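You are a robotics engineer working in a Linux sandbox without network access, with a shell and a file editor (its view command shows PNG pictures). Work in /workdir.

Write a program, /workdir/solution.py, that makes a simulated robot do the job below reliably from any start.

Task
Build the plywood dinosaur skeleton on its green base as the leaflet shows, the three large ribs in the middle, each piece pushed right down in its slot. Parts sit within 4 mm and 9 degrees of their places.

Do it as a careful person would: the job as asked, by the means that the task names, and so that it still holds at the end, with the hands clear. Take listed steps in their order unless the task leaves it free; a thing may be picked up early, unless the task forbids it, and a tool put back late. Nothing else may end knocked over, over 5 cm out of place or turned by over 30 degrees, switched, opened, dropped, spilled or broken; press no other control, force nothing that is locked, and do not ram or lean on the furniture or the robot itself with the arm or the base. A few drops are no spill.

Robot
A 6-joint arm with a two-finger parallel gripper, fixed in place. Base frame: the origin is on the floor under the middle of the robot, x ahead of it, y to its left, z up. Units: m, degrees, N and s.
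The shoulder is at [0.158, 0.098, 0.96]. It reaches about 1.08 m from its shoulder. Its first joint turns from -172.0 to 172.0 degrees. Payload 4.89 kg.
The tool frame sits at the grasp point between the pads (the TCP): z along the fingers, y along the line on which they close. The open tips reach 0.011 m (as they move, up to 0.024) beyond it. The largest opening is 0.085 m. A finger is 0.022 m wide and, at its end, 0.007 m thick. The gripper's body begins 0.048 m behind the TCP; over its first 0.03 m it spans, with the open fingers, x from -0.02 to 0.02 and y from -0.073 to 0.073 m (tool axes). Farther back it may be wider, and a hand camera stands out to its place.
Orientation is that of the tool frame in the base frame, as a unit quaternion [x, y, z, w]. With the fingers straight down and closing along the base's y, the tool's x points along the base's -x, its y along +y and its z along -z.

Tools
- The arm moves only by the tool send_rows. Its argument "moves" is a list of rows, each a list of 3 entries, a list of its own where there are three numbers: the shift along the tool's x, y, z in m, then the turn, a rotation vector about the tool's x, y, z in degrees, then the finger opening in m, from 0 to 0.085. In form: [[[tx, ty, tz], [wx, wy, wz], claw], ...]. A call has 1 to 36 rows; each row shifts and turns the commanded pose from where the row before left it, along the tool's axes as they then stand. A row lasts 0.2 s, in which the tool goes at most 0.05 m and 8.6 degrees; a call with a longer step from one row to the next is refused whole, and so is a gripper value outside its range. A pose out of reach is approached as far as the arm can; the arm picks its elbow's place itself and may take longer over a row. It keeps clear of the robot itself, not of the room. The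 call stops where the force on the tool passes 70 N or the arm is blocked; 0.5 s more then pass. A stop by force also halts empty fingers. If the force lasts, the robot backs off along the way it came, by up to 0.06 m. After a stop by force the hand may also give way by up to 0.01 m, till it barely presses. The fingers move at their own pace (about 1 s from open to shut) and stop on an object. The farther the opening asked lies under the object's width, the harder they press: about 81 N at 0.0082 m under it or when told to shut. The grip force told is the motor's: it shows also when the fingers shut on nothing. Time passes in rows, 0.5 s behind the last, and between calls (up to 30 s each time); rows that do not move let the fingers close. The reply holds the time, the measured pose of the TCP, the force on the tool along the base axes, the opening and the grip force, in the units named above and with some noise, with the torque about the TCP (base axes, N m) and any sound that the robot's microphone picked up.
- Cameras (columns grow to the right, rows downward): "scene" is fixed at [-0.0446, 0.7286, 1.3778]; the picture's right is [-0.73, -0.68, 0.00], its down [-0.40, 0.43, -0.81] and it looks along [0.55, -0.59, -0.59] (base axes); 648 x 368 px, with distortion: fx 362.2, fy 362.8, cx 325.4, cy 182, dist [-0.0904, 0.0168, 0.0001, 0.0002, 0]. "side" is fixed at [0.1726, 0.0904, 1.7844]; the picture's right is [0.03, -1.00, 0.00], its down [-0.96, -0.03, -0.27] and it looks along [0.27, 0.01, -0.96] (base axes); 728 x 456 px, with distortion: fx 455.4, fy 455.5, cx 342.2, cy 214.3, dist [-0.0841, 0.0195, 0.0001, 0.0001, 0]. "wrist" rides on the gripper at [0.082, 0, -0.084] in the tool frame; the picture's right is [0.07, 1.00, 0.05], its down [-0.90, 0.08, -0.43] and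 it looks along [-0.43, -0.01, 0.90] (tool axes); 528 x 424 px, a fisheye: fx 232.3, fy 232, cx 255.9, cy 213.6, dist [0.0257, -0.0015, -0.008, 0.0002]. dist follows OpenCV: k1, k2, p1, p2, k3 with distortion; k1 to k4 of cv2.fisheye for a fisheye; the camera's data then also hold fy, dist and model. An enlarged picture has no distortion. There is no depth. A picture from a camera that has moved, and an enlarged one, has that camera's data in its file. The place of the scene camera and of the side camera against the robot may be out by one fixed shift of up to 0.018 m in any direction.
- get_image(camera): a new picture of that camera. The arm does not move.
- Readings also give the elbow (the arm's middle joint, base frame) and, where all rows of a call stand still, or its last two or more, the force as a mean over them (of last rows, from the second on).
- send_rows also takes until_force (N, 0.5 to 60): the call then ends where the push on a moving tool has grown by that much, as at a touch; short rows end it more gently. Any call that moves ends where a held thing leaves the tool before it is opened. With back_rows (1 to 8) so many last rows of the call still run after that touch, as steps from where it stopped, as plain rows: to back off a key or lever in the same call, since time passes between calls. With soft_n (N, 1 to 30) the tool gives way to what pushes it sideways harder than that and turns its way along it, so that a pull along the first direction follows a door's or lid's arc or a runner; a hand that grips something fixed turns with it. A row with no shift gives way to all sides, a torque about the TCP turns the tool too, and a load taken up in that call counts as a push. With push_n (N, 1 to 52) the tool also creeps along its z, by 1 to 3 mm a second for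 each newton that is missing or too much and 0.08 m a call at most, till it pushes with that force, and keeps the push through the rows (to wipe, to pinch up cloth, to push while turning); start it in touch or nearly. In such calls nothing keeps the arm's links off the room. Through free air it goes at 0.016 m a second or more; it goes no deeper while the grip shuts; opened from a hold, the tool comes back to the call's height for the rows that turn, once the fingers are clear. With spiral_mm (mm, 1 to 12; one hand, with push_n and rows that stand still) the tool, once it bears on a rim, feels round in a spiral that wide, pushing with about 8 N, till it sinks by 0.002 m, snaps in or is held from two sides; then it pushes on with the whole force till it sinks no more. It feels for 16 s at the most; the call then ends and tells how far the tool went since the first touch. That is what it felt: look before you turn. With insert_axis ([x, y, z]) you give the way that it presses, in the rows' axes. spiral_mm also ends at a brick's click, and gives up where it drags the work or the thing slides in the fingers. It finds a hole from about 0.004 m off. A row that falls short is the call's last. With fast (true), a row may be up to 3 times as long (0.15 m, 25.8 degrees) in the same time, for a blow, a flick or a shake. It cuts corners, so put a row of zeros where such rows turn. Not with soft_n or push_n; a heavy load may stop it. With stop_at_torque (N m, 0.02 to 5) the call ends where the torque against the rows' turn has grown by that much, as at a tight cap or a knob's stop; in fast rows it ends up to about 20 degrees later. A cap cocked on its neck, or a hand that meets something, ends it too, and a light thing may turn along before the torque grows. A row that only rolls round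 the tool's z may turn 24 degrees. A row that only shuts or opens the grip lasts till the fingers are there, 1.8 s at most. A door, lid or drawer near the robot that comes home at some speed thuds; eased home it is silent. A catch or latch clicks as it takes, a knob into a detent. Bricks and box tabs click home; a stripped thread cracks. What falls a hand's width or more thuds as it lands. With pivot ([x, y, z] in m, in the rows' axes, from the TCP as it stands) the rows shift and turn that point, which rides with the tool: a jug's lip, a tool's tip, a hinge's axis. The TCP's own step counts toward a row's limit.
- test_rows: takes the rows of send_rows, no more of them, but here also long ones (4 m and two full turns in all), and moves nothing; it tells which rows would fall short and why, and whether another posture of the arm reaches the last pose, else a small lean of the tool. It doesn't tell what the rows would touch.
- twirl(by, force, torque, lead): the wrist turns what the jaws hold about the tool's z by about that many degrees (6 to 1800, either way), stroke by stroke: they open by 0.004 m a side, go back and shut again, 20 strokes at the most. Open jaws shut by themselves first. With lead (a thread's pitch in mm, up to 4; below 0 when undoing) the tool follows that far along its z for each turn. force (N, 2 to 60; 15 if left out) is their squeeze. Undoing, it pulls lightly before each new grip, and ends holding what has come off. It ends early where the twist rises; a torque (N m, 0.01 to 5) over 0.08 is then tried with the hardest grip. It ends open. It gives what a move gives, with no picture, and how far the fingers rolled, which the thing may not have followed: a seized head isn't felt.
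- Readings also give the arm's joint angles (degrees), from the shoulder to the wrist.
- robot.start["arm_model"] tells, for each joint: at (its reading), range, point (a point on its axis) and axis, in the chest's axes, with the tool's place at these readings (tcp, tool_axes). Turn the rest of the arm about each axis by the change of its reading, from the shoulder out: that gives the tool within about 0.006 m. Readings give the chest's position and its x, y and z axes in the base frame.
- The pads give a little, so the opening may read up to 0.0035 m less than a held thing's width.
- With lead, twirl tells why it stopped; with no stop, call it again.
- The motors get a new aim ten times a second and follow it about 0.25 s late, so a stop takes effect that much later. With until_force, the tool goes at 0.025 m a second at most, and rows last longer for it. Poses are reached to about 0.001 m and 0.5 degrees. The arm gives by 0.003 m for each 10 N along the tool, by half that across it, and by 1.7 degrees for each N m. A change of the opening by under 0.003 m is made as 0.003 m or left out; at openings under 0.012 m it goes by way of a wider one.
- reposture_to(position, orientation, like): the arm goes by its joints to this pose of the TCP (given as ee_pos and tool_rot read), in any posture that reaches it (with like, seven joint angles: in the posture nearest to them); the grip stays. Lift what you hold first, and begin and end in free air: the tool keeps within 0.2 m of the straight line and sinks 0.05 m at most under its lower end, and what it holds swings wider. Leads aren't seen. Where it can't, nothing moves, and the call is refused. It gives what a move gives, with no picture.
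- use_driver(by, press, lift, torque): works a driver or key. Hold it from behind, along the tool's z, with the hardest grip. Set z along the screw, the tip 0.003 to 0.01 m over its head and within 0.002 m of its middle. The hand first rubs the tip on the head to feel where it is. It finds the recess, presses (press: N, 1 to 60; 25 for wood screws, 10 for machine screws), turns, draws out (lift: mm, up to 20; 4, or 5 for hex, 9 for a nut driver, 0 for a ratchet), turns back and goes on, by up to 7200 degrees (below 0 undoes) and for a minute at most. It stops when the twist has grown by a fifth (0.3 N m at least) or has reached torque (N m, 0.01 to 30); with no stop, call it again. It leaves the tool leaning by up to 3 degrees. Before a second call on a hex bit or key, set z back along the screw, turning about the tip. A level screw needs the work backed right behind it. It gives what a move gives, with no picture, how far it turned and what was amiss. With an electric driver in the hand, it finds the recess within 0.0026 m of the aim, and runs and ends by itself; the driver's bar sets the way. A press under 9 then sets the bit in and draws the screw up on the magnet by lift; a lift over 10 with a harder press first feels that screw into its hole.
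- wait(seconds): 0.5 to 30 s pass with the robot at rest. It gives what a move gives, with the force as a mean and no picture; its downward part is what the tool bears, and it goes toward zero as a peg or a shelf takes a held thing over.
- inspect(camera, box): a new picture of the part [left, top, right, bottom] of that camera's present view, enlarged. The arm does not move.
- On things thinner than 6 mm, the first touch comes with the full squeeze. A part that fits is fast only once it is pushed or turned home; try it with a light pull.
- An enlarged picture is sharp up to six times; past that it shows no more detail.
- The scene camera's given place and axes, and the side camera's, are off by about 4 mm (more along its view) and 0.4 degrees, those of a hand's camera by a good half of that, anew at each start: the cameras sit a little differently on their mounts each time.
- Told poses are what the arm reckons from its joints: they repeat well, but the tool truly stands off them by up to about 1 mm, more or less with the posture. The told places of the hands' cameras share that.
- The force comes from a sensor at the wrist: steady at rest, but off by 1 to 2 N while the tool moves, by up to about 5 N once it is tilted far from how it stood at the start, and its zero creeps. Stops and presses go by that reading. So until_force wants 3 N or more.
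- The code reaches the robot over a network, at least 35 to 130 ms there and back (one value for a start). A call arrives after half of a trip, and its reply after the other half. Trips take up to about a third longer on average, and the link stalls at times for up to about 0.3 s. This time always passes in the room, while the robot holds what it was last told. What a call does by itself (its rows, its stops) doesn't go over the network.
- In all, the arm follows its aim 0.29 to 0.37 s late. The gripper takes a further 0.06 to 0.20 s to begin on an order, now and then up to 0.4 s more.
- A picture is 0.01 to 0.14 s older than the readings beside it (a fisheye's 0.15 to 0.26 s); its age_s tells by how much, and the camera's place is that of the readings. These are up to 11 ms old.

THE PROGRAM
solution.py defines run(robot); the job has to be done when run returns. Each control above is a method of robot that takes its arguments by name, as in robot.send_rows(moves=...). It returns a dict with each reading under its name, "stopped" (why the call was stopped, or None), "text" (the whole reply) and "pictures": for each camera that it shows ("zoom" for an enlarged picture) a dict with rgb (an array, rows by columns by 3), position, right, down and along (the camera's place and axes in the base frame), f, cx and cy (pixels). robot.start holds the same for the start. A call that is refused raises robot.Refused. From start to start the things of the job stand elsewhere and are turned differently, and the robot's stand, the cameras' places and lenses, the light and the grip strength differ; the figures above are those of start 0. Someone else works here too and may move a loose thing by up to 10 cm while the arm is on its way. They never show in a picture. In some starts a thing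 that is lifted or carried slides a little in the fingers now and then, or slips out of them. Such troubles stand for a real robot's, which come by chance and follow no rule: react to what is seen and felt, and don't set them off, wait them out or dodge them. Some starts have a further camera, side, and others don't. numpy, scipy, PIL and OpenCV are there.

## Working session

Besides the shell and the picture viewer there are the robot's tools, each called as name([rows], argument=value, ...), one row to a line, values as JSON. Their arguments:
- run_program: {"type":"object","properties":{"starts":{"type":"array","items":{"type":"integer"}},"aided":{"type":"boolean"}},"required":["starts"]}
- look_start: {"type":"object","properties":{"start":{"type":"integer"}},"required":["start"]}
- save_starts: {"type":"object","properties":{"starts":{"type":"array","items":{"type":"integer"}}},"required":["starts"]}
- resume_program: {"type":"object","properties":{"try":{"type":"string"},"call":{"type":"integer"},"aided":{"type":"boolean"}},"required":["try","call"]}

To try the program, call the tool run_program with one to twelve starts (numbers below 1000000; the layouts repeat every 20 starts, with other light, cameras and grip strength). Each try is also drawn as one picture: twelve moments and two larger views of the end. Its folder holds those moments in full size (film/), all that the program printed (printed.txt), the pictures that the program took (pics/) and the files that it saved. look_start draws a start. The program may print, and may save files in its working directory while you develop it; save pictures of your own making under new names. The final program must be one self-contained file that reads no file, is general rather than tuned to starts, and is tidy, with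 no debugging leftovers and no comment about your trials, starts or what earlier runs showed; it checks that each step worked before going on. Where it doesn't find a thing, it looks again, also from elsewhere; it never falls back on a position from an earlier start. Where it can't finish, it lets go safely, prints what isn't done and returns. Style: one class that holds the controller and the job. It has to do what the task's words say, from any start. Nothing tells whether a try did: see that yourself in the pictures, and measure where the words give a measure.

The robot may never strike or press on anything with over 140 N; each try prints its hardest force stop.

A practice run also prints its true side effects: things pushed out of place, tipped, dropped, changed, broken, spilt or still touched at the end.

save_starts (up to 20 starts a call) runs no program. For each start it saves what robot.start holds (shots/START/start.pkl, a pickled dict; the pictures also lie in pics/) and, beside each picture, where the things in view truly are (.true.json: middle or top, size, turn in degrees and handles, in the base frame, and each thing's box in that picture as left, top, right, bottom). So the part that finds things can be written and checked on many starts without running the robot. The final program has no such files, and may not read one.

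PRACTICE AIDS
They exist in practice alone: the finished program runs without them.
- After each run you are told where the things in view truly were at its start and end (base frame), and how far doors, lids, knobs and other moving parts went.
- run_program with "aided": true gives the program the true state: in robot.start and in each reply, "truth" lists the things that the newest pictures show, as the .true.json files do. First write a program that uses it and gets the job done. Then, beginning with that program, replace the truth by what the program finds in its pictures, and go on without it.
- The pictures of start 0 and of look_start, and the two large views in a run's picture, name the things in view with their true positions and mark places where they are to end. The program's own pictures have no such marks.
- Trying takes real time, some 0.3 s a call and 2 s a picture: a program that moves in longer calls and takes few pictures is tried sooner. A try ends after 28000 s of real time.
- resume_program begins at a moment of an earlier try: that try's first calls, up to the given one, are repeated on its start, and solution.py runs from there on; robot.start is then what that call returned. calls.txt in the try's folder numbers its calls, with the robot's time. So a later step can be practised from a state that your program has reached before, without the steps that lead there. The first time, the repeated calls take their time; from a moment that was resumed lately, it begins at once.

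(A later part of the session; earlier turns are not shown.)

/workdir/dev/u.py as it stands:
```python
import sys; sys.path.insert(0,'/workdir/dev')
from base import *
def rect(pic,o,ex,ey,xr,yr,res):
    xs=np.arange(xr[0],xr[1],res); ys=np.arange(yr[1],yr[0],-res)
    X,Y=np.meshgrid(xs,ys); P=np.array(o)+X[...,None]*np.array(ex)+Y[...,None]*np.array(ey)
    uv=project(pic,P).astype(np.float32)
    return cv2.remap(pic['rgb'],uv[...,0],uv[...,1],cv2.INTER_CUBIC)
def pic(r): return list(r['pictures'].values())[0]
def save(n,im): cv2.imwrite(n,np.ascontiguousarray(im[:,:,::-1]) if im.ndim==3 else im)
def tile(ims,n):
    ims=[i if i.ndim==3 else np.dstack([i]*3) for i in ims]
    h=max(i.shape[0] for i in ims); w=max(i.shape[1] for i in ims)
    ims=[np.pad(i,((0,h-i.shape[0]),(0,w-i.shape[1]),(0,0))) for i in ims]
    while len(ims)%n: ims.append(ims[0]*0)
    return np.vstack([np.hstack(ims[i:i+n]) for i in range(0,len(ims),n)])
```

```bash
cd /workdir && cat src/m_control.py src/n_find.py
```

```text
class SkeletonBuilder:
    """The arm's controller and the job."""

    def __init__(self, robot):
        self.robot = robot
        self.reading = robot.start
        self.aim = self.tool
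        self.opening = OPEN
        model = robot.start["arm_model"]
        joints = np.array(model["point"])
        self.pivot = joints[0] + robot.start["chest position"]
        self.sidestep = (joints[5] - joints[0]) @ model["axis"][1]
        links = length(np.cross(np.diff(joints, axis=0), model["axis"][1]))
        self.arm_length = links[2] + links[3] - 3 * MM
        self.wrist_length = abs((joints[6] - joints[5]) @ model["axis"][5])
        self.hand_length = (model["tcp"] - joints[5]) @ model["axis"][6]
        self.lens = view_of(robot.start["pictures"]["wrist"])
        self.mount = inverse(self.tool) @ self.lens.pose
        self.correction = np.eye(4)
        self.paper = 0.0
        self.mm = MM
        self.site = self.table = self.base = self.leaflet = None
        self.kit = []
        self.held = self.grip = self.in_hand = None

    # The arm

    @property
    def tool(self):
        """The tool's measured pose."""
        pose = frame(self.reading["ee_pos"])
        pose[:3, :3] = Rotation.from_quat(self.reading["tool_rot"]).as_matrix()
        return pose

    def wrist(self, position, along):
        """The wrist's pose for a tool that points along a direction. Its x leads to the forearm."""
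        centre = position - self.hand_length * along
        x, y, _ = centre - self.pivot
        swing = np.arctan2(y, x) - np.arcsin(min(self.sidestep / np.hypot(x, y), 1))
        hinge = np.array([-np.sin(swing), np.cos(swing), 0])
        inward = unit(np.cross(hinge, along))
        return axes_at(centre, inward, np.cross(inward, hinge))

    def hand(self, position, twist=0.0, along=-UP):
        """The tool's pose with the last joint turned from the middle of its range by twist."""
        return axes_at(position, self.wrist(position, along)[:3, 0], along) @ frame(yaw=-twist)

    def twist(self, pose):
        return yaw_of(inverse(pose) @ self.hand(pose[:3, 3], along=pose[:3, 2]))

    def arm_boxes(self, pose, opening, margin=0.0):
        spans = [((-45, 150), (-45, 55), (-50, 50)), ((50, 150), (-180, 0), (-50, 50))]
        return (hand_boxes(pose, opening, margin)
                + boxes_at(self.wrist(pose[:3, 3], pose[:3, 2]), spans, margin))

    def within_reach(self, pose):
        """The pose, drawn in toward the robot if the arm is too short for it."""
        wrist = self.wrist(pose[:3, 3], pose[:3, 2])
        outward = np.cross(wrist[:3, 1], UP)
        end = transform(wrist, [self.wrist_length, 0, 0]) - self.pivot
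        excess = end @ outward - np.sqrt(self.arm_length ** 2 - end[2] ** 2)
        return shifted(pose, -max(excess, 0) * outward)

    def rows_through(self, poses, step=0.04, turn_step=8 * DEG):
        """Rows that lead through the poses in straight lines, as far as the arm reaches."""
        way = [self.aim]
        for here, pose in zip([self.aim, *poses], poses):
            shift, turn = (pose - here)[:3, 3], turn_between(here, pose)
            count = int(max(length(shift) / step, length(turn) / turn_step)) + 1
            way += [self.within_reach(shifted(here, shift * part) @ nudge([0, 0, 0, *turn * part]))
                    for part in np.arange(1, count + 1) / count]
        return [[(inverse(a) @ b)[:3, 3].round(8).tolist(),
                 (turn_between(a, b) / DEG).round(6).tolist(), float(self.opening)]
                for a, b in zip(way, way[1:])]

    def move(self, *poses, step=0.04, rest=0, **options):
        """Moves through the poses, then rests for some rows. Tells whether it went all the way."""
        rows = self.rows_through(poses + poses[-1:] * rest, step)
        for first in range(0, len(rows), 36):
            self.reading = self.robot.send_rows(moves=rows[first:first + 36], **options)
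            arrived = not self.reading["stopped"] and "out of reach" not in self.reading["text"]
            if not arrived:
                break
        if not arrived and not options: dbg('SHORT', self.reading['stopped'], sounds(self.reading), poses[-1], self.tool)

        # The next rows start from the commanded pose, which lies close to the measured one.
        tool = self.tool
        goal = self.within_reach(poses[-1]) if arrived else tool
        self.aim = (shifted(tool, np.clip((goal - tool)[:3, 3], -0.5 * MM, 0.5 * MM))
                    @ nudge([0, 0, 0, *np.clip(turn_between(tool, goal), -0.004, 0.004)]))
        if self.held and ("left the tool" in self.reading["text"]
                          or self.reading["grip_width"] < PLY * self.mm / 3):
            dbg('SLIPPED', self.held.kind, len(self.robot.log), tool)
            self.held.pose, self.held = tool @ self.in_hand, None
            raise InterruptedError("a piece slipped out of the fingers")
        return arrived

    def set_opening(self, opening):
        self.opening = opening
        self.move(self.aim, rest=1)

    # Room to move

    def bodies(self, *without):
        """All that is known to stand on the table."""
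        known = [self.leaflet] + [body for body in self.kit if body.known]
        return [body for body in known if not any(body is other for other in (None, *without))]

    def load(self, pose=None):
        """The held piece, with the tool where it is or at another pose."""
        return posed(self.held, (self.tool if pose is None else pose) @ self.in_hand)

    def slabs(self):
        """The table, the wall behind the leaflet, and the boxes among the bodies."""
        wall = block((1, 4, 2), self.leaflet.pose @ frame([self.leaflet.high[0] + 0.52, 0, 0]))
        return [self.table, wall] + [body for body in self.bodies() if len(body.outline) == 4]

    def obstacles(self, *without):
        """Points on the bodies. Those of slabs lie a little low, as finger tips may skim them."""
        return np.vstack([np.zeros((0, 3))] + [
            transform(body.pose, body.skin) - 2 * MM * UP * (len(body.outline) == 4)
            for body in self.bodies(*without)])

    def is_roomy(self, pose, points, margin):
        """Whether the arm and what it holds keep a margin from the points."""
        boxes = self.arm_boxes(pose, max(self.reading["grip_width"], self.opening))
        if self.held:
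            boxes.append(self.load(pose))
        points = points[points[:, 2] > lowest(boxes) - margin]
        return all(distances(box, points).min(initial=1) > margin for box in boxes)

    def raised(self, pose):
        """A pose above the given one at which the hand and its load are over the whole kit."""
        boxes = hand_boxes(pose, self.opening)
        if self.held:
            boxes.append(self.load(pose))
        top = max((corners_of(body)[:, 2].max() for body in self.bodies(self.leaflet)), default=0)
        top = max(top, self.site[2, 3] + 126 * self.mm)
        pose, points = shifted(pose, max(top + 0.018 - lowest(boxes), 0) * UP), self.obstacles()
        while not self.is_roomy(pose, points, 0.015):
            pose = shifted(pose, 0.01 * UP)
        return pose

    def crossing(self, start, goal, height, count):
        """Poses on the way from a start to a goal, no lower than a height."""
        ends = [[*pose[:2, 3], max(pose[2, 3], height), *pose[:3, 2], self.twist(pose)]
                for pose in (start, goal)]
        return [self.hand(x[:3], x[6], unit(x[3:6])) for x in np.linspace(*ends, count)]

    def travel(self, goal, detour=True):
        """Goes up, across above all that stands on the table, and down to a pose.

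        Where the arm cannot follow that way, it goes over the middle of the site instead.
        """
        height, points = goal[2, 3], self.obstacles()
        while not all(self.is_roomy(pose, points, 0.012)
                      for pose in self.crossing(self.aim, goal, height, 16)):
            height += 0.01
        if self.move(*self.crossing(self.aim, goal, height, 5), goal, rest=2):
            return True
        return (detour and self.site is not None
                and self.travel(self.raised(self.hand(self.site[:3, 3])), False)
                and self.travel(goal, False))

    def can_reach(self, pose):
        """Whether the arm gets to a pose from above."""
        if length((self.within_reach(pose) - pose)[:3, 3]) > 0:
            return False
        way = [*self.crossing(self.aim, shifted(pose, 0.12 * UP), 0, 5), pose]
        rows = self.rows_through(way, 0.2, 40 * DEG)
        return pose[2, 2] < -0.99 or "fall short" not in self.robot.test_rows(moves=rows)["text"]

    # Looking

    def wrist_view(self, picture):
        hand = hand_boxes(self.tool, self.reading["grip_width"], 1 * MM)
        return view_of(picture, self.correction, hand[:-1], self.paper)

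    def past_load(self, view):
        """The view with the held piece among the things that hide a part of it."""
        load = [self.load()] if self.held else []
        return SimpleNamespace(**{**vars(view), "screens": view.screens + load})

    def glance(self):
        """The hand camera's whole picture."""
        picture = self.robot.get_image(camera="wrist")["pictures"]["wrist"]
        return self.past_load(self.wrist_view(picture))

    def close_up(self, points):
        """An enlarged picture of these points from the hand camera."""
        size = self.lens.size
        pixels = project(self.lens, points, self.tool @ self.mount @ self.correction)
        middle = np.clip((pixels.min(0) + pixels.max(0)) / 2, 40, size - 40)
        half = np.maximum(np.ptp(pixels, axis=0) / 2, size / 12)
        box = [int(v) for v in (*np.maximum(middle - half, 0), *np.minimum(middle + half, size))]
        return self.wrist_view(self.robot.inspect(camera="wrist", box=box)["pictures"]["zoom"])

    def sight(self, piece, margin):
        """A close-up of an upright piece that shows its face."""
        poses = [self.raised(axes_at(middle_of(piece), side * unit(piece.pose[:3, 1] * [1, 1, 0]),
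                                     -UP)) for side in (1, -1)]
        self.travel(min(poses, key=lambda pose: abs(self.twist(pose))))
        return self.close_up(corners_of(piece, margin))

    def circle(self, point, look):
        """Views of a point from three sides, for which the hand stays near the kit."""
        views = []
        local = transform(inverse(self.site), point)
        point = transform(self.site, np.clip(local, [-0.25, -0.58, 0], [0.2, 0.58, 0]))
        twists = np.array([-120, 0, 120]) * DEG
        for twist in twists[::-1] if self.twist(self.aim) > 0 else twists:
            self.travel(self.raised(self.hand(point, twist) @ frame([0.04, 0, 0])))
            views.append(look())
        return views

    # Finding the kit

    def site_at(self, point):
        """A frame at a point, with its x leading away from the robot."""
        return frame(point, np.arctan2(*(point - self.pivot)[1::-1]))

    def measure_base(self, guess):
        """Measures the base, the kit's size and how the hand camera truly sits."""
        site = self.site_at(np.append(guess[:2], self.tool[2, 3]))
        views, lines = [], []
        for side in (-0.1, 0.1):
            place = transform(site, [-0.06, side, 0])
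            self.travel(self.hand(place))
            view = self.glance()
            patches = green_patches(view)
            if not patches:
                return False
            lines.append((view.pose[:3, 3], patches[0][:3, 3]))
            views.append(self.close_up(corners_of(block(np.array(BASE) * MM, patches[0]), 0.015)))
        top = meeting_point(lines)
        scale = length(top - lines[1][0]) / length(lines[1][1] - lines[1][0])
        base = block(np.array(BASE) * scale * MM, frame(top - 12 * MM * UP, yaw_of(patches[0])),
                     "green")
        above = top + 0.14 * UP
        for twist in (-100, 100, 0):
            self.travel(self.hand(above, twist * DEG))
            views.append(self.close_up(corners_of(base, 0.015)))

        def place(x):
            return ([base.pose @ nudge(x[:6]) @ np.diag([1 + x[6]] * 3 + [1])],
                    [view.pose @ nudge(x[7:]) for view in views])

        spread = [0.02, 0.02, 0.02, 0.001, 0.001, 0.1, 0.08, *[0.003] * 3, *[0.004] * 3]
        x = fit(views, [base], place, spread, reaches=(15, 10, 6, 3, 3, 1.5, 1.5, 0.8, 0.8, 0.8))
        (pose,), cameras = place(x)
        views = [posed(view, camera) for view, camera in zip(views, cameras)]
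        if agreement(views, [posed(base, pose)]) < 0.6:
            return False
        self.mm = scale * (1 + x[6]) * MM
        base = block(np.array(BASE) * self.mm, frame(pose[:3, 3], yaw_of(pose)), "green")
        slots = np.array([[66, 24, 16], [66, -24, 16], [-66, 41, 16], [-66, -41, 16]]) * self.mm
        base.pose = min((base.pose, base.pose @ frame(yaw=np.pi)), key=lambda pose: sum(
            sample(view.tints["white"], project(view, transform(pose, slots))).sum()
            for view in views))

        # Pictures cannot tell the camera's place along the tool, but a touch on the base can.
        axis = views[-1].pose[:3, :3].T @ UP
        top = transform(base.pose, base.high * UP) + tip_reach(0) * UP
        self.opening = 0.0
        self.move(self.hand(top + 0.02 * UP), rest=4)
        touched = not self.move(shifted(self.aim, -0.04 * UP), step=0.002, until_force=4)
        error = self.tool[2, 3] - top[2]
        self.opening = OPEN
        self.move(shifted(self.aim, 0.15 * UP))
        self.correction = nudge(x[7:]) @ frame(error * axis)
        self.base = posed(base, shifted(base.pose, error * UP))
        self.site = self.site_at(self.base.pose[:3, 3])
        dbg('base', self.base.pose, 'k', self.mm * 1000, 'corr', self.correction, 'zerr', error * 1000)
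        return touched

    def find_base(self):
        for camera in ("scene", "side", "wrist"):
            if camera in self.robot.start["pictures"]:
                picture = self.robot.get_image(camera=camera)["pictures"][camera]
                for patch in green_patches(view_of(picture))[:1]:
                    if self.measure_base(patch[:3, 3]):
                        return
        raise RuntimeError("the green base was not found")

    def draw_kit(self):
        """Draws the kit to size, each holder standing at the table's height over the origin."""
        def add(body, kind, group):
            vars(body).update(kind=kind, group=group, drawn=body.pose, known=False)
            self.kit.append(body)

        floor = frame(self.site[2, 3] * UP)
        self.table = block((4, 4, 0.1), shifted(floor, -0.1 * UP))
        add(self.base, "base", "skeleton")
        self.base.drawn, self.base.known = floor, True
        for name, (boxes, pieces) in HOLDERS.items():
            for size, place, tint in boxes:
                pose = shifted(floor, np.array(place) * self.mm)
                add(block(np.array(size) * self.mm, pose, tint), name, name)
            for kind, place in pieces:
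                pose = shifted(floor, np.array(place) * self.mm)
                thickness = SKULL_THICKNESS if kind == "skull" else PLY
                add(prism(outline_of(kind) * self.mm, thickness * self.mm, pose, "wood"), kind, name)

    def members(self, name):
        return [body for body in self.kit if body.group == name]

    def overview(self, offset):
        """Whole pictures of the table from its near side and from its far side."""
        views = []
        row = np.linspace(-0.42, 0.42, 5) + offset
        for x, twist, sides in ((0.03, 150, row), (-0.11, 0, row[::-1])):
            for y in sides:
                place = transform(self.site, [x, y, 0.24])
                self.travel(self.raised(self.hand(place, twist * DEG)))
                views.append(self.glance())
        change = paper_tint(views)
        self.paper += change
        for view in views:
            view.tints["wood"] -= change
        return views

    def survey(self, names, offset=0.0):
        """Looks over the whole table for groups that stand as they are drawn."""
        views = self.overview(offset)
        self.leaflet = find_leaflet(views, self.site) or self.leaflet
        dbg('leaflet', self.leaflet.thickness, middle_of(self.leaflet), self.leaflet.pose, 'paper', self.paper)
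        for body in self.kit:
            body.known &= body.group not in names
        tint = "green" if "skeleton" in names else "wood"
        heights = np.arange(20, 95, 10) if tint == "wood" else np.array([15])
        points = transform(self.site, grid(np.arange(-130, 120) * 3 * MM,
                                           np.arange(-225, 225) * 3 * MM, heights * self.mm))
        solid = carve(views, [cv2.dilate(likeness(view, tint), None) for view in views], points)
        for name in names:
            group, others = self.members(name), self.bodies()
            filled = solid > 0.05
            for body in self.bodies(self.leaflet):
                solid[filled] *= distances(body, points[filled]) > 8 * MM
            marks = [body for body in group if body.tint == tint]
            merit, pose = best_upright(views, group, marks, solid, points, others)
            dbg(name, merit, pose)
            if merit > 0.55:
                for body in group:
                    body.pose, body.known = pose @ body.drawn, True

    def align(self, views, bodies, spread, least, reaches=(4, 2, 1, 0.6, 0.4), start=np.eye(4)):
        """Moves bodies, as one, onto their edges if the views agree well enough with that."""
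        def moved(motion):
            return [posed(body, motion @ body.pose) for body in bodies]

        others = self.bodies(*bodies)
        motion = fit_together(views, moved(start), spread, others, reaches) @ start
        dbg('   fit', bodies[0].kind, len(bodies), agreement(views, moved(motion), others), inverse(bodies[0].pose) @ motion @ bodies[0].pose)
        if agreement(views, moved(motion), others) < least:
            return False
        for body in bodies:
            body.pose = motion @ body.pose
        return True

    def follow(self, views, name, least=0.6):
        """Aligns a holder or the base, with its pieces, even if it was shoved by a few cm."""
        group = self.members(name)
        if self.align(views, group, ON_TABLE, 0.8):
            return True
        shove = fit_together(views, group[:1], (20, 20, 0.1, 0.02, 0.02, 8), self.bodies(*group),
                             (30, 20, 12, 7, 4))
        return (self.align(views, group, ON_TABLE, 0.7, start=shove)
                or self.align(views, group, ON_TABLE, least))

    def search(self, piece):
        """Finds a piece that may lie in any way, beginning where it last was."""
        def on_table(point):
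            return np.append(point[:2], self.site[2, 3])

        piece.known, piece.group = False, "loose"
        self.opening = OPEN
        last, radius = on_table(middle_of(piece)), length(piece.high - piece.low) / 2 + 0.03
        centres = list(transform(self.site, [[0, y, 0] for y in (-0.6, -0.3, 0, 0.3, 0.6)]))
        centres.sort(key=lambda centre: length(centre - last))
        for centre in [last] * (piece.pose is not piece.drawn) + centres:
            views = self.circle(centre, self.glance)
            for name in {body.group for body in self.bodies(self.leaflet)
                         if length(middle_of(body) - centre) < 0.25} - {"loose"}:
                self.follow(views, name, 0.7)
            for hint in stray_wood(views, self.bodies(), centre)[:4]:
                spot = hint.mean(0)
                box = spot + np.vstack([np.eye(3), -np.eye(3)]) * radius
                views = self.circle(spot, lambda: self.close_up(box))
                cloud = np.vstack([hint, *stray_wood(views, self.bodies(), on_table(spot))])
                cloud = cloud[length(cloud - spot) < radius]
                dbg('   cloud', len(hint), spot, len(cloud), cloud.mean(0))
                merit, pose = best_pose(views, piece, cloud, self.bodies())
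                if merit > 0.68:
                    piece.pose, piece.known = pose, True
                    dbg('FOUND', piece.kind, merit, pose); tr(self, piece)
                    return
        raise RuntimeError(f"the {piece.kind} was not found")

    def locate(self, piece):
        """Makes sure where a piece is, and looks for it if it is not where it was."""
        if piece.group in HOLDERS:
            for offset in (0.05, -0.08, None):
                if piece.known:
                    view = self.sight(piece, 0.04)
                    if self.follow([view], piece.group):
                        if self.align([view], [piece], IN_HOLDER, 0.55, (1, 0.6)):
                            tr(self, piece)
                            return
                        break
                if offset:
                    dbg('MOVED', piece.group)
                    self.survey([piece.group], offset)
        elif piece.known and piece.pose[2, 2] > 0.99:
            if self.align([self.sight(piece, 0.015)], [piece], IN_SLOT, 0.45):
                tr(self, piece)
                return
        self.search(piece)
```

```bash
cd /workdir && cat src/p_job.py
```

```text
    # Choosing a grip

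    def seats(self, kind, x, z, turn):
        """The places of a piece in the skeleton: two if it may face either way."""
        # Beyond the legs the backbone gives way, and a deep push would lever it out of them.
        push, force, leeway = (4, 12, 6) if abs(x) < 70 else (1.5, 6, 3)
        return [SimpleNamespace(host=self.base, depth=GRIPS[kind][2] * self.mm,
                                local=frame(np.array([x, 0, z]) * self.mm, (turn + flip) * DEG),
                                push=push * MM, force=force, leeway=leeway * MM)
                for flip in ((0, 180) if kind in HALF_OUTLINES else (0,))]

    def free_places(self, piece, rests):
        """Places for a piece in these attitudes: on the table among the kit, then on a holder."""
        points = self.obstacles(piece)
        supports = [(self.site[2, 3], points[points[:, 2] < self.site[2, 3] + 0.01])]
        supports += [(corners_of(body)[:, 2].max(), corners_of(body, -0.01))
                     for body in self.bodies() if body.tint == "black"]
        places = []
        for level, extent in supports:
            hull = cv2.convexHull(np.float32(extent[:, :2]))[:, 0]
            crowd = cKDTree(points[points[:, 2] > level, :2])
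            spots = grid(*map(np.arange, hull.min(0), hull.max(0), (0.01, 0.01))).reshape(-1, 2)
            spots, chosen = spots[inside(hull, spots)], []
            for spot in spots[np.argsort(-crowd.query(spots)[0])]:
                if len(chosen) < 16 and all(length(spot - other) > 0.035 for other in chosen):
                    chosen.append(spot)
            for spot, rest, yaw in product(chosen, rests, range(0, 360, 15)):
                rest = rest @ frame(-piece.middle)
                height = level - transform(rest, piece.starts)[:, 2].min()
                pose = frame([*spot, height], yaw * DEG) @ rest
                shadow = transform(pose, piece.skin[::7])[:, :2]
                core = shadow[length(shadow - spot) < 0.06]
                if crowd.query(shadow)[0].min() > 0.012 and inside(hull, core).mean() > 0.8:
                    places.append(SimpleNamespace(host=self.table, depth=0.0,
                                                  local=inverse(self.table.pose) @ pose,
                                                  push=6 * MM, force=5, leeway=6 * MM))
        return places

    def has_room(self, tool, grip, points):
        """Whether the arm can get to and from a grip at this pose, among the given points."""
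        if -tool[2, 2] < np.cos(MOST_LEAN) or abs(self.twist(tool)) > 166 * DEG:
            return False
        shut = hand_boxes(tool, grip.width)
        spread = self.arm_boxes(tool, grip.opening, 1.2 * MM)
        corners = np.vstack([corners_of(box) for box in shut + spread[-2:]])
        return not (any(distances(slab, corners).min() < -1.5 * MM for slab in self.slabs())
                    or any(in_the_way(points, spread, -APPROACH * tool[:3, 2], UP))
                    or any(in_the_way(points, spread + [shut[0], shut[4]], UP)))

    def choices(self, piece, grips, places, points, verdicts):
        """The places that a piece can be brought to among points, each with the best grip."""
        def passes(test, key, *arguments):
            key = test.__name__, id(grip), key.tobytes()
            if key not in verdicts:
                verdicts[key] = test(*arguments)
            return verdicts[key]

        def fits(pose):
            return (passes(can_hold, pose[2], posed(piece, pose), grip, self.site[2, 3])
                    and passes(self.has_room, pose, pose @ grip.pose, grip, points))

        def reaches(pose):
            return passes(self.can_reach, pose, pose @ grip.pose)

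        alongs = np.array([grip.pose[:3, 2] for grip in grips])
        flaws = np.array([grip.flaw for grip in grips])
        for place in places:
            start, end = ends = np.array([piece.pose, place.host.pose @ place.local])
            leans = np.arccos(np.clip(-alongs @ ends[:, 2, :3].T, -1, 1))
            costs = flaws + ((leans / (25 * DEG)) ** 2).sum(1)
            usable = np.flatnonzero((leans.max(1) < MOST_LEAN) & np.isfinite(flaws))
            for index in usable[np.argsort(costs[usable])]:
                grip = grips[index]
                if not fits(start) or fits(end) and not reaches(start):
                    flaws[index] = np.inf
                elif fits(end) and reaches(end):
                    twists = [self.twist(tool) for tool in ends @ grip.pose]
                    yield SimpleNamespace(grip=grip, place=place, pose=end,
                                          cost=costs[index] + length(twists) / 3)
                    break

    def plan(self, piece, seats):
        """A grip and where it takes the piece: to its seat, or else to where it lies better."""
        points, verdicts = self.obstacles(piece), {}

        def ways(body, grips, places, later=0):
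            for way in self.choices(body, grips, places, points, verdicts):
                way.cost += later
                yield way

        def cost(found):
            return min((way.cost for way in found), default=np.inf)

        def onward(body):
            found = list(ways(body, grips, seats))
            return found if cost(found) < 16 else [*found, *islice(ways(body, grips, stands, 3), 4)]

        def by_lying():
            for way in ways(piece, grips, self.free_places(piece, LYING)):
                way.cost += cost(onward(posed(piece, way.pose)))
                if way.cost < np.inf:
                    yield way

        usual = usual_grips(piece, self.mm)
        found = [way for grip in usual for way in ways(piece, [grip], seats)]
        if not found:
            grips = other_grips(piece)
            stands = [] if piece.kind == "backbone" else self.free_places(piece, STANDING)[:72]
            found = onward(piece)
        if cost(found) > 17:
            found += islice(by_lying(), 12)
        if cost(found) > 24:
            slants = self.free_places(piece, tipping(piece))[:200]
            found += islice(ways(piece, grips, slants, 18), 12)
        best = min(found, key=lambda way: way.cost, default=None)
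        if best and best.grip.flaw: dbg('  plan', describe(self, piece, best))
        return best

    def way_out(self, piece):
        """The shift along the table after which a gripped piece has least in its way up."""
        points = self.obstacles(piece)
        points = widened(points[points[:, 2] > self.site[2, 3] + 20 * self.mm], 3 * MM)
        boxes = [piece, *hand_boxes(self.tool, self.reading["grip_width"])]
        own = transform(piece.pose, piece.skin)
        in_slot = any(distances(slab, own).min() < -1.5 * MM for slab in self.slabs())
        if in_slot or not any(in_the_way(points, [piece], UP)):
            return np.zeros(3)
        shifts = [np.array([far * np.cos(angle), far * np.sin(angle), 0]) * MM
                  for far in (0, 12, 25, 50, 80) for angle in np.arange(0, 360, 30) * DEG]
        return min(shifts, key=lambda shift: sum(in_the_way(points, boxes, 3 * MM * UP, shift, UP))
                   + length(shift) / (4 * MM))

    # Building

    def draw_out(self, piece):
        """Sets the finger tips on a piece that cannot be gripped, and draws it toward the open."""
        points = self.obstacles(piece)
        own = transform(piece.pose, piece.skin)
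        tall = points[points[:, 2] > own[:, 2].min() + 3 * MM]
        crowd = cKDTree(tall[:, :2])
        shifts = [np.array([far * np.cos(angle), far * np.sin(angle), 0]) * MM
                  for far in (25, 50) for angle in np.arange(0, 360, 20) * DEG]
        shifts.sort(key=lambda shift: sum(in_the_way(tall, [piece], shift)) * MM
                    - np.minimum(crowd.query((own + shift)[::5, :2])[0], 0.05).mean())
        for shift, touch in product(shifts[:12], touches(piece)):
            tools = [shifted(piece.pose @ touch.pose, shift * part) for part in (0, 0.5, 1)]
            if (all(self.has_room(tool, touch, points) for tool in tools)
                    and self.can_reach(tools[0])):
                break
        else:
            raise RuntimeError(f"the {piece.kind} cannot be reached where it lies")
        dbg('  DRAW', shift * 1000, touch.point * 1000, np.arccos(-tools[0][2, 2]) / DEG)
        piece.known, piece.group = False, "loose"
        self.opening = 0.0
        if self.travel(shifted(tools[0], 0.008 * UP)):
            self.move(shifted(tools[0], -0.004 * UP), step=0.002, until_force=4)
            pressed = shifted(self.aim, -1 * MM * UP)
            self.move(pressed, shifted(pressed, shift), step=0.004, until_force=10)
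            self.move(shifted(self.aim, 0.03 * UP))

    def pick(self, piece, grip):
        """Grips a piece and lifts it. Tells whether it is in the hand."""
        goal = piece.pose @ grip.pose
        before = goal @ frame(-APPROACH * UP)
        self.opening = grip.opening
        if not self.travel(before):
            return False
        self.move(goal, step=0.004, rest=1, until_force=6)
        if length((self.tool - goal)[:3, 3]) < 3 * MM:
            self.set_opening(0.0)
        dbg('  shut', self.reading['grip_width'], grip.width, self.reading['force'], inverse(goal) @ self.tool, 'lean', np.arccos(-goal[2, 2]) / DEG, 'twist', self.twist(goal) / DEG, self.reading['joint angles'][-1])
        if not -3.7 * MM < self.reading["grip_width"] - grip.width < 4 * MM:
            self.set_opening(grip.opening)
            self.move(before, step=0.01)
            return False
        shift = self.way_out(piece)
        if shift.any(): dbg('  way out', shift * 1000)
        self.held, self.grip = piece, grip
        self.in_hand = centred(inverse(self.tool) @ piece.pose, grip)
        piece.known, piece.group = False, "loose"
        free = shifted(self.aim, 3 * MM * UP)
        self.move(free, shifted(free, shift), shifted(free, shift + 0.027 * UP), step=0.01)
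        return True

    def measure_grip(self, points=()):
        """Measures how the held piece sits. The close-up that it gives also shows the points."""
        view = self.close_up(np.vstack([corners_of(self.load(), 0.015), *points]))
        before = self.in_hand  # dev
        pose = pose_between_pads(view, self.load(), self.tool, self.grip, self.bodies())
        self.in_hand = inverse(self.tool) @ pose
        dbg('   slid', self.in_hand @ inverse(before)); tr(self, self.load())
        return self.past_load(view)

    def grip_agreement(self):
        """How well the held piece is seen to sit where it was last measured."""
        view = self.close_up(corners_of(self.load(), 0.015))
        return agreement([view], [self.load()], self.bodies(), doubt=30)

    def line_up(self, goal):
        """Goes to a pose, and evens out the arm's own error at the foot of the held piece."""
        self.move(goal, rest=2)
        for _ in range(3):
            miss = ((goal - self.tool) @ self.in_hand)[:3, 3] * [1, 1, 0]
            dbg('   miss', miss * 1000)
            if np.abs(miss).max() < 0.55 * MM:
                return
            self.move(shifted(self.aim, miss), rest=2)

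    def put(self, place):
        """Pushes the held piece down into a place and lets go. Tells whether it went in."""
        def goal(height, aside=(0, 0)):
            pose = place.host.pose @ place.local @ frame(np.append(aside, 0) * MM)
            return shifted(pose @ inverse(self.in_hand), height * UP)

        skeleton = self.members("skeleton") * (place.host is self.base)
        for offset in (0.05, -0.08, None):
            if not self.travel(self.raised(goal(0))):
                return False
            wide = self.measure_grip([corners_of(body, 0.01) for body in skeleton])
            if not skeleton or self.follow([wide], "skeleton", 0.5):
                break
            if not offset:
                raise RuntimeError("the skeleton no longer looks as it was built")
            dbg('BASE MOVED')
            self.survey(["skeleton"], offset)
            for body in skeleton:
                body.known = True

        for aside in PROBES:
            self.move(goal(place.depth + 0.01), rest=2)
            close = self.measure_grip()
            if skeleton:
                self.align([wide, close], skeleton, ON_TABLE, 0.45, (2, 1, 0.6, 0.4))
            self.line_up(goal(place.depth + 3 * MM, aside))
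            unmoved = self.grip_agreement()
            self.move(shifted(self.aim, -(place.depth + 3 * MM + place.push) * UP),
                      step=0.003, rest=2, until_force=place.force)
            dbg('  in', aside, inverse(goal(0)) @ self.tool, self.reading['force'])
            dbg('   pushed', unmoved, self.grip_agreement())
            if (self.tool - goal(0))[2, 3] < place.leeway and self.grip_agreement() > unmoved / 2:
                self.held.pose = place.host.pose @ place.local
                self.let_go()
                return True
        return False

    def let_go(self):
        self.held.known, self.held = True, None
        self.set_opening(self.grip.opening)
        self.move(self.aim @ frame(-APPROACH * UP), step=0.015)

    def set_aside(self):
        """Sets the held piece down on a free place, or else on whatever is below it."""
        points, grip = self.obstacles(), self.grip
        for place in self.free_places(self.held, STANDING + LYING):
            piece = posed(self.held, place.host.pose @ place.local)
            if (can_hold(piece, grip, self.site[2, 3])
                    and self.has_room(piece.pose @ grip.pose, grip, points)
                    and self.can_reach(piece.pose @ grip.pose)):
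                if self.put(place):
                    return
                break
        self.move(shifted(self.aim, -0.3 * UP), step=0.005, until_force=4)
        self.held.pose = self.load().pose
        self.let_go()

    def bring(self, piece, places):
        """Brings a piece to one of the places, and tries again until it is seen there."""
        for _ in range(10):
            self.locate(piece)
            for place in places:
                if is_near(piece, place.host.pose @ place.local, 3 * MM, 6 * DEG):
                    return place
            way = self.plan(piece, places)
            try:
                if not way:
                    self.draw_out(piece)
                elif self.pick(piece, way.grip) and not self.put(way.place):
                    self.set_aside()
            except InterruptedError:
                print(f"The {piece.kind} slipped out of the fingers.")
        raise RuntimeError(f"the {piece.kind} could not be put in its place")

    def spare(self, kind):
        return next(body for body in self.kit if body.kind == kind and body.group != "skeleton")

    def clear_site(self):
        """Moves the skull aside if the skeleton would grow over it, or too close to grip it."""
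        def free_grips(pose, margin):
            if any(in_the_way(widened(points, margin), [posed(skull, pose)], UP)):
                return 0
            return sum(self.has_room(pose @ grip.pose, grip, widened(points, margin))
                       for grip in usual_grips(skull, self.mm))

        skull = self.spare("skull")
        points = np.vstack([transform(self.base.pose @ self.seats(*step)[0].local,
                                      self.spare(step[0]).skin) for step in STEPS[:-2]]
                           + [self.obstacles(*self.kit)])
        if not skull.known:
            self.locate(skull)
        if not free_grips(skull.pose, 3 * MM):
            places = list(islice((place for place in self.free_places(skull, STANDING)
                                  if free_grips(place.host.pose @ place.local, 0.012) == 2), 12))
            dbg('CLEAR', len(places))
            if places:
                self.bring(skull, places)

    def add(self, kind, x, z, turn):
        """One step of the leaflet."""
        dbg('STEP', kind, self.reading['time'], len(self.robot.log))
        piece = self.spare(kind)
        seat = self.bring(piece, self.seats(kind, x, z, turn))
        piece.pose, piece.drawn = self.base.pose @ seat.local, self.base.drawn @ seat.local
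        piece.group = "skeleton"

    def review(self):
        """Looks at the skeleton from three sides and names the pieces that are out of place."""
        skeleton = self.members("skeleton")
        points = np.vstack([corners_of(body, 0.01) for body in skeleton])
        views = self.circle(self.base.pose[:3, 3], lambda: self.close_up(points))
        self.follow(views, "skeleton")
        for piece in skeleton[1:]:
            seat = piece.pose
            if not (self.align(views, [piece], IN_SLOT, 0.45)
                    and is_near(piece, seat, 4 * MM, 9 * DEG)):
                print(f"Not done: a {piece.kind} is no longer in its place.")

    def build(self):
        steps = list(STEPS)
        try:
            self.find_base()
            self.draw_kit()
            self.survey(list(HOLDERS))
            self.clear_site()
            while steps:
                self.add(*steps[0])
                steps.pop(0)
            self.review()
        except (RuntimeError, self.robot.Refused) as trouble:
            print(f"Stopped: {trouble}. Not put in: {', '.join(step[0] for step in steps)}.")
        finally:
            if self.held:
                with suppress(InterruptedError):
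                    self.set_aside()
            self.move(shifted(self.aim, 0.05 * UP))


def run(robot):
    SkeletonBuilder(robot).build()
```

```bash
cd /workdir && sed -i 's/^    n = 0$/    n = 0\n    armed = False/' dev/drop.py && cat dev/lib.py dev/logwrap.py && for f in t15 t16 t20 t22 t24; do echo "--- $f"; cat dev/$f.py; done; ls runs | tail -8
```

```text
import glob,pickle,json,sys,time
exec(compile(''.join(open(f).read() for f in sorted(glob.glob('/workdir/src/[a-z]_*.py'))),'/workdir/dev/all.py','exec'))
open('/workdir/dev/all.py','w').write(''.join(open(f).read() for f in sorted(glob.glob('/workdir/src/[a-z]_*.py'))))
from u import save,tile,pic
KS=np.array([0.9828,0.9564,0.972,0.9781,1.0674,1.111,1.0372,1.0826,1.0534,1.0493,0.9664,0.953,0.9769,1.0789,1.0379,1.1021,1.0652,1.094,0.9885,1.0024])/1.029
def draw(view,bodies,others=(),z=1):
    im=np.clip(view.rgb,0,255).astype(np.uint8); im=cv2.resize(im,None,fx=z,fy=z)
    for b in bodies:
        e=edge_points(view,b,list(bodies)+list(others))
        for p,c in zip(e.pixels,e.clear):
            q=(p+0.5)*z-0.5
            cv2.circle(im,(int(q[0]*16),int(q[1]*16)),10,(0,255,0) if c else (0,255,255),-1,cv2.LINE_AA,4)
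    return im
def load(run):
    L=pickle.load(open(f'/workdir/runs/{run}/log.pkl','rb')); out=[]
    for i,(n,k,r) in enumerate(L):
        if 'ee_pos' in r:
            tool=frame(r['ee_pos']); tool[:3,:3]=Rotation.from_quat(r['tool_rot']).as_matrix(); w=r['grip_width']
        if n in('inspect','get_image'):
            out.append(SimpleNamespace(call=i,kind=n,camera=k['camera'],pic=pic(r),tool=tool,width=w,truth=r.get('truth')))
    return L,out
def V(o,corr=np.eye(4),paper=0.0):
    v=view_of(o.pic,corr,hand_boxes(o.tool,o.width,MM)[:-1],paper); v.tool=o.tool; return v
def truth(s):
    T={}
    for c in('scene','wrist','side'):
        for t in json.load(open(f'/workdir/shots/{s%20}/pics/000_{c}.true.json'))['things']: T[(t['name'],tuple(t['centre']))]=t
    return list(T.values())
def six(T): return np.r_[T[:3,3]*1000,Rotation.from_matrix(T[:3,:3]).as_rotvec(degrees=True)].round(2)
np.set_printoptions(suppress=True,linewidth=200)

def true_bodies(s,things=None):
    k=KS[s%20]*MM; out=[]
    for t in things or truth(s):
        kind=t['name'].replace('dinosaur ','')
        if kind in GRIPS: b=prism(outline_of(kind)*k,(SKULL_THICKNESS if kind=='skull' else PLY)*k,np.eye(4),'wood')
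        elif kind in('leg holder','rib holder'): b=block(np.array([200,230,16])*k,np.eye(4),'black')
        elif kind=='skeleton base': b=block(np.array(BASE)*k,np.eye(4),'green')
        else: continue
        b.kind=kind; b.pose=frame(t['centre'],(t['yaw']+180)*DEG)@frame(-b.middle); out.append(b)
    return out
def union(obs,s=None):
    T={}
    for t in [t for o in obs for t in o.truth or []]+(truth(s) if s is not None else []):
        if not any(u['name']==t['name'] and length(np.subtract(u['centre'],t['centre']))<0.01 for u in T.values()): T[len(T)]=t
    return list(T.values())
def dbg(*a): print(*[np.round(x,3) if isinstance(x,(np.ndarray,float)) else x for x in a])
def calib(run):
    import re
    l=open(f'/workdir/runs/{run}/dbg.txt').read().split('\n')
    n=[float(x) for x in re.findall(r'-?\d+\.?\d*',next(x for x in l if x.startswith('base')))]
    return SimpleNamespace(base=frame(np.array(n[:3])*MM,n[5]*DEG),k=n[6],corr=nudge([*np.array(n[7:10])*MM,*np.array(n[10:13])*DEG]),paper=float(next(x for x in l if x.startswith('leaflet')).split()[-1]))
class Fake:
    Refused=KeyError
    def __init__(s,start): s.start=start; s.log=[]
    def test_rows(s,**k): return {'text':''}
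def fake(run):
    """builder with the kit as surveyed in a run"""
    import re
    s=int(run.split('start')[1]); c=calib(run); l=open(f'/workdir/runs/{run}/dbg.txt').read().split('\n')
    def pose(name):
        n=[float(x) for x in re.findall(r'-?\d+\.?\d*',next(x for x in l if x.startswith(name)).split('<')[1])]; return nudge([*np.array(n[:3])*MM,*np.array(n[3:6])*DEG])
    B=SkeletonBuilder(Fake(pickle.load(open(f'/workdir/shots/{s%40}/start.pkl','rb')))); B.mm=c.k*MM; B.paper=c.paper; B.correction=c.corr
    B.base=block(np.array(BASE)*B.mm,c.base,'green'); B.site=B.site_at(B.base.pose[:3,3]); B.draw_kit()
    for g in HOLDERS:
        for b in B.members(g): b.pose=pose(g)@b.drawn; b.known=True
    w=float(next(x for x in l if x.startswith('leaflet')).split()[1]); B.leaflet=prism(np.array(LEAFLET)*w,w,pose('leaflet'),'white')
    return B
def describe(B,p,c):
    g=c.grip
    return f"{'seat' if c.place.host is B.base else 'up' if c.pose[2,2]>.9 else 'flat'} w{g.width*1e3:.0f} at{(g.point[::2]*1e3).round().astype(int)} l{np.arccos(min(-(p.pose@g.pose)[2,2],1))/DEG:.0f}/{np.arccos(min(-(c.pose@g.pose)[2,2],1))/DEG:.0f} f{g.flaw:.1f} c{c.cost:.0f}"
def state(run,call,name=None):
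    """builder and piece at the last search/plan at or before call"""
    S=[s for s in pickle.load(open(f'/workdir/runs/{run}/states.pkl','rb')) if s[0]<=call and name in(None,s[1])][-1]
    B=SkeletonBuilder(Fake(pickle.load(open(f'/workdir/shots/{int(run.split("start")[1])%40}/start.pkl','rb')))); vars(B).update(pickle.loads(S[3]))
    return B,B.kit[S[2]]

import pickle as _pk, traceback as _tb
class _Log:
    def __init__(s,r):
        s._r=r; s.start=r.start; s.Refused=r.Refused; s.log=[('start',{},r.start)]
    def __getattr__(s,n):
        f=getattr(s._r,n)
        def g(**k):
            rep=f(**k); s.log.append((n,k,rep)); return rep
        return g
_run=run
def run(robot):
    w=_Log(robot)
    try: _run(w)
    except Exception: _tb.print_exc(file=__import__('sys').stdout)
    finally: _pk.dump(w.log,open('log.pkl','wb'))
def dbg(*a):
    def f(x):
        if isinstance(x,np.ndarray) and x.shape==(4,4):
            return '<'+' '.join(f'{v:.1f}' for v in x[:3,3]*1000)+' | '+' '.join(f'{v:.1f}' for v in Rotation.from_matrix(x[:3,:3]).as_rotvec(degrees=True))+'>'
        if isinstance(x,np.ndarray): return str(np.round(x,3).tolist())
        if isinstance(x,(float,np.floating)): return f'{x:.4g}'
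        return str(x)
    print(*map(f,a),file=open('dbg.txt','a'))
def sounds(r): return [l for l in r['text'].split('\n') if not l.startswith(('time','ee_pos','tool_rot','force','torque','grip_w','grasp_f','joint','elbow','chest','stopped'))]
def tr(self, piece):
    r = self.robot.log[-1][2]
    c = middle_of(piece)
    for t in r.get('truth') or []:
        if t['name'].endswith(piece.kind) and length(c - t['centre']) < 0.015:
            dbg('      truth', (t['centre'] - c) @ piece.pose[:3, :3] * 1000, t['tilt'], np.arccos(piece.pose[2, 2]) / DEG)
def describe(B,p,c):
    g=c.grip
    return f"{'seat' if c.place.host is B.base else 'up' if c.pose[2,2]>.9 else 'flat'} w{g.width*1e3:.0f} at{(g.point[::2]*1e3).round().astype(int)} l{np.arccos(min(-(p.pose@g.pose)[2,2],1))/DEG:.0f}/{np.arccos(min(-(c.pose@g.pose)[2,2],1))/DEG:.0f} f{g.flaw:.1f} c{c.cost:.0f}"
_states=[]
def _snap(name):
    f=getattr(SkeletonBuilder,name)
    def g(self,piece,*a):
        if piece.group=='loose' or name=='search':
            _states.append((len(self.robot.log),name,[b is piece for b in self.kit].index(True),_pk.dumps({k:v for k,v in vars(self).items() if k not in('robot','lens','reading')}|{'reading':{k:v for k,v in self.reading.items() if k!='pictures'}})))
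            _pk.dump(_states,open('states.pkl','wb'))
        return f(self,piece,*a)
    setattr(SkeletonBuilder,name,g)
_snap('search'); _snap('plan')
--- t15
from lib import *
for a in sys.argv[1:]:
    run,call=a.split(':'); B,p=state(run,int(call),'plan'); t=time.time()
    n=len(B.members('skeleton'))-1+sum('lost' in b.kind for b in B.kit); print(a,p.kind,STEPS[n],end=' ')
    B.travel=lambda *a:False
    try: B.plan(p,B.seats(*STEPS[n])) or B.draw_out(p)
    except RuntimeError as e: print(e)
    print(f'   {time.time()-t:.0f}s',flush=True)
--- t16
# replays searches: cloud from the three glances, then best_pose on each following triple of close-ups
from lib import *
for a in sys.argv[1:]:
    run,call=a.split(':'); call=int(call); B,p=state(run,call,'search'); p.known=False
    L,out=load(run); c0=max(s[0] for s in pickle.load(open(f'../runs/{run}/states.pkl','rb')) if s[0]<=call and s[1]=='search')
    obs=[o for o in out if c0<=o.call<=call]; ims=[]
    for i in range(0,len(obs)-2,3):
        views=[V(o,B.correction,B.paper) for o in obs[i:i+3]]; t=time.time()
        if obs[i].kind=='get_image':
            centre=np.mean([o.tool[:3,3] for o in obs[i:i+3]],0); centre[2]=B.site[2,3]
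            clouds=stray_wood(views,B.bodies(),centre); print('clouds',centre.round(3),[(len(c),c.mean(0).round(3).tolist()) for c in clouds],f'{time.time()-t:.0f}s')
            if not ims:
                for v in views:
                    im=v.rgb.astype(np.uint8).copy()
                    for c in clouds:
                        for q in project(v,c): cv2.circle(im,tuple(int(x) for x in q),0,(255,0,255),-1)
                    ims.append(im)
                ims+=[np.dstack([((evidence(v,B.bodies())+1)*127).astype(np.uint8)]*3) for v in views]
    save('a.png',cv2.resize(tile(ims,3),None,fx=0.75,fy=0.75,interpolation=cv2.INTER_AREA))
--- t20
# t20.py run c0 c1 [cols] : tile the pictures taken between two calls
from lib import *
run,c0,c1=sys.argv[1],int(sys.argv[2]),int(sys.argv[3]); L,out=load(run)
ims=[]
for o in out:
    if c0<=o.call<=c1:
        im=np.array(o.pic['rgb'],np.uint8); s=420/max(im.shape[:2]); im=cv2.resize(im,None,fx=s,fy=s,interpolation=cv2.INTER_AREA); cv2.putText(im,str(o.call),(5,20),0,0.6,(255,255,0),2); ims.append(im)
save('a.png',tile(ims,int(sys.argv[4]) if len(sys.argv)>4 else 3))
--- t22
# t22.py run c0 c1 [name]: readings
from lib import *
run,c0,c1=sys.argv[1],int(sys.argv[2]),int(sys.argv[3]); L,out=load(run); name=sys.argv[4] if len(sys.argv)>4 else '-'
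for i in range(c0,c1+1):
    n,k,r=L[i]; t=[(t['centre'],t['yaw'],t['tilt']) for t in r.get('truth') or [] if t['name'].endswith(name)]
    if 'ee_pos' in r: print(i,n[:5],len(k.get('moves',[])),r['time'],r['ee_pos'],r['force'],r['grip_width'],r['grasp_force'],(r['stopped'] or '')[:50],[l for l in r['text'].split('\n') if 'heard' in l])
    else: print(i,n,t)
--- t24
# jumps of holders/base/skull/leaflet in truth
import pickle,sys,glob,json,numpy as np
for d in sorted(sum([glob.glob(f'/workdir/runs/{a}*') for a in sys.argv[1:]],[])):
    L=pickle.load(open(d+'/log.pkl','rb')); last={}; ev=[]
    for i,(n,k,r) in enumerate(L):
        for t in r.get('truth') or []:
            if any(w in t['name'] for w in('holder','base','skull','leaflet')):
                c=np.r_[t['centre']]
                if t['name'] in last:
                    j,c0,y0=last[t['name']]
                    if (np.linalg.norm(c-c0)>0.0035 or abs(t['yaw']-y0)>2) and abs(c[2]-c0[2])<0.003 and not('skull' in t['name'] and c[2]>0.8): ev.append((t['name'],j,i,((c-c0)*1000).round().tolist(),t['yaw']-y0))
                last[t['name']]=(i,c,t['yaw'])
    print(d.split('/')[-1],ev)
023_start31
023_start34
023_start35
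023_start37
024_start10
024_start15
024_start3
024_start7
```

```bash
cd /workdir && grep -n -E "STEP|DROPPED|FAILED|FOUND|DRAW|plan|MOVED|SHORT|way out" runs/024_start7/dbg.txt | cut -c1-200; cat runs/024_start7/printed.txt | tail -30
```

```text
11:STEP small leg frame 66.3 37
16:DROPPED 8 44
24:FOUND small leg frame 0.9471 <382.6 517.5 770.1 | -43.6 -120.1 89.0>
26:  plan flat w26 at[29 14] l17/0 f5.7 c20
41:FOUND small leg frame 0.9667 <798.8 471.9 737.2 | 75.3 -58.4 -57.9>
43:  plan seat w14 at[30 41] l36/54 f6.8 c14
60:STEP large leg frame 244.6 145
65:DROPPED 10 152
72:FOUND large leg frame 0.9557 <242.7 635.6 737.4 | -41.9 85.8 -103.2>
74:  plan seat w18 at[41 39] l26/54 f5.0 c12
89:STEP backbone 335.2 183
109:STEP large rib 370.1 204
114:DROPPED 9 211
122:FOUND large rib 0.9199 <559.0 438.7 812.4 | 135.7 67.5 -51.0>
124:  plan flat w6 at[37 23] l3/45 f1.6 c24
126:  way out [25.0, 43.301, 0.0]
140:FOUND large rib 0.9497 <730.4 388.2 737.1 | 22.6 115.0 115.3>
142:  plan flat w11 at[37 31] l0/0 f3.9 c17
156:FOUND large rib 0.9443 <716.6 500.8 737.4 | 87.8 23.3 23.4>
158:  plan seat w15 at[ 0 92] l45/45 f4.8 c12
166:BASE MOVED
183:STEP large rib 654.1 471
188:DROPPED 12 478
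194:FOUND large rib 0.9555 <457.6 249.9 799.2 | -107.0 -86.1 -53.5>
196:  plan flat w6 at[28 60] l7/45 f0.9 c23
210:FOUND large rib 0.9475 <804.3 462.5 737.3 | -58.3 -84.0 84.2>
212:  plan up w11 at[-37  31] l36/54 f4.9 c15
240:STEP large rib 853.6 673
245:DROPPED 6 680
253:FOUND large rib 0.9006 <801.1 265.5 748.2 | 0.9 -114.6 110.8>
255:  plan seat w15 at[ 0 92] l55/36 f2.8 c11
271:STEP small rib 942.7 715
276:DROPPED 3 722
284:FOUND small rib 0.8981 <597.1 256.8 753.9 | -32.2 -108.3 108.8>
286:  plan up w65 at[ 0 22] l36/54 f4.0 c14
288:  way out [6.0, 10.392, 0.0]
314:STEP small rib 1057 773
319:DROPPED 5 780
327:FOUND small rib 0.944 <701.3 20.0 737.3 | -89.7 6.8 -7.2>
329:  plan seat w15 at[ 0 76] l54/36 f6.1 c14
344:STEP tail bone 1142 811
350:DROPPED 8 818
363:FOUND tail bone 0.8984 <468.7 531.9 754.3 | -75.8 58.5 -59.0>
365:FAILED the tail bone cannot be reached where it lies 842
366:STEP tail bone 1216 842
371:DROPPED 4 849
377:FOUND tail bone 0.9436 <663.5 70.3 736.8 | 78.9 -50.5 -51.9>
379:  plan seat w16 at[ 0 35] l44/45 f7.7 c14
394:STEP tail bone 1319 880
400:DROPPED 8 887
408:FOUND tail bone 0.9258 <623.7 165.8 780.8 | 119.9 -71.7 61.8>
410:  plan flat w6 at[ 9 23] l5/45 f0.3 c22
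425:FOUND tail bone 0.944 <763.0 449.7 736.9 | -77.4 -53.6 53.9>
427:  plan flat w44 at[ 0 18] l0/0 f3.4 c16
443:FOUND tail bone 0.8741 <748.4 478.6 736.8 | 89.8 -12.2 -11.8>
445:  plan seat w44 at[ 0 18] l45/45 f4.4 c12
461:STEP neck frill 1545 1090
466:DROPPED 5 1097
473:FOUND neck frill 0.9378 <132.3 655.5 750.4 | 0.1 -0.0 120.0>
489:STEP skull 1623 1126
494:DROPPED 7 1133
498:FOUND skull 0.9495 <293.5 816.1 744.2 | -86.7 -28.8 29.0>
500:  plan flat w49 at[-24  24] l0/0 f1.6 c16
515:FOUND skull 0.9503 <293.4 813.8 743.9 | -80.7 -46.3 46.8>
517:  plan up w72 at[-10  39] l54/36 f4.2 c14
544:STEP horn piece 1799 1234
549:DROPPED 5 1241
572:FAILED the horn piece was not found 1307
The small leg frame slipped out of the fingers.
The large leg frame slipped out of the fingers.
The large rib slipped out of the fingers.
The large rib slipped out of the fingers.
The large rib slipped out of the fingers.
The small rib slipped out of the fingers.
The small rib slipped out of the fingers.
The tail bone slipped out of the fingers.
FAILED 9 the tail bone cannot be reached where it lies
The tail bone slipped out of the fingers.
The tail bone slipped out of the fingers.
The neck frill slipped out of the fingers.
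The skull slipped out of the fingers.
The horn piece slipped out of the fingers.
FAILED 14 the horn piece was not found
```

```bash
cd /workdir/dev && python3 t24.py 024; sed -n 156,183p ../runs/024_start7/dbg.txt | cut -c1-220; grep -n -E "STEP|DROPPED|FAILED|FOUND|DRAW|plan|MOVED|SHORT|way out" ../runs/024_start10/dbg.txt | cut -c1-160 | sed -n 1,200p | grep -A8 -B2 -E "MOVED|SHORT|FAILED"
```

```text
024_start10 []
024_start15 []
024_start3 []
024_start7 [('skeleton base', 306, 307, [13.0, 20.0, 0.0], 7.0), ('dinosaur skull', 1209, 1210, [0.0, 0.0, -2.0], 360.0)]
FOUND large rib 0.9443 <716.6 500.8 737.4 | 87.8 23.3 23.4>
      truth [-0.247, -1.429, 0.409] 90 89.97
  plan seat w15 at[ 0 92] l45/45 f4.8 c12
  shut 0.0148 0.01474 [-1.0, -0.8, -1.1] <-0.2 -0.4 -0.8 | 0.2 -0.2 -0.0> lean 44.97 twist -62.17 62.1
   held 0.8027
   slid <-0.3 -0.2 -0.2 | -0.4 0.0 0.1>
      truth [0.533, -0.539, -0.379] 0 0.2687
   fit base 4 0.1166 <1.5 0.3 -0.0 | -0.0 0.0 0.3>
   fit base 4 0.1139 <0.2 1.4 -0.0 | -0.0 0.0 6.2>
   fit base 4 0.1166 <1.5 0.3 -0.0 | -0.0 0.0 0.3>
BASE MOVED
leaflet 0.42 [0.544, 0.682, 0.868] <473.7 613.2 733.3 | 0.0 0.0 44.4> paper -0.03857
   upright base [0.895, 0.426]
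skeleton 0.8954 <432.5 521.8 -0.0 | -0.0 0.0 148.4>
   held 0.9315
   slid <0.1 0.1 0.3 | 0.5 -0.5 -0.0>
      truth [0.258, -0.728, -0.796] 0 0.4733
   fit base 4 0.9294 <0.7 0.4 -0.0 | 0.0 0.0 -0.1>
   held 0.8531
   slid <0.1 0.0 -0.3 | -0.2 -0.0 -0.0>
      truth [0.354, -0.608, -0.546] 0 0.4413
   fit base 4 0.9585 <-0.1 0.1 0.1 | 0.0 0.0 -0.0>
   miss [0.136, -0.046, 0.0]
  in (0, 0) <0.7 -0.2 -0.0 | 0.1 -0.5 -0.2> [-0.8, -2.2, 11.8]
   pushed 0.8368 0.8
   fit large rib 1 0.9563 <-0.3 -0.2 0.5 | -0.2 -0.0 0.2>
      truth [0.356, 0.078, -0.623] 0 0.2242
STEP large rib 654.1 471
370:STEP tail bone 1195 873
375:DROPPED 6 880
395:FAILED the tail bone was not found 940
396:STEP tail bone 1358 940
401:DROPPED 12 947
408:FOUND tail bone 0.9144 <357.6 347.9 758.3 | -85.4 57.8 -25.2>
410:  plan flat w36 at[-4  9] l20/0 f9.4 c22
427:FOUND tail bone 0.9423 <211.9 506.7 749.0 | -1.1 -126.6 -127.7>
429:  plan seat w39 at[ 0 16] l45/45 f4.5 c12
444:STEP neck frill 1503 1023
449:DROPPED 5 1030
```

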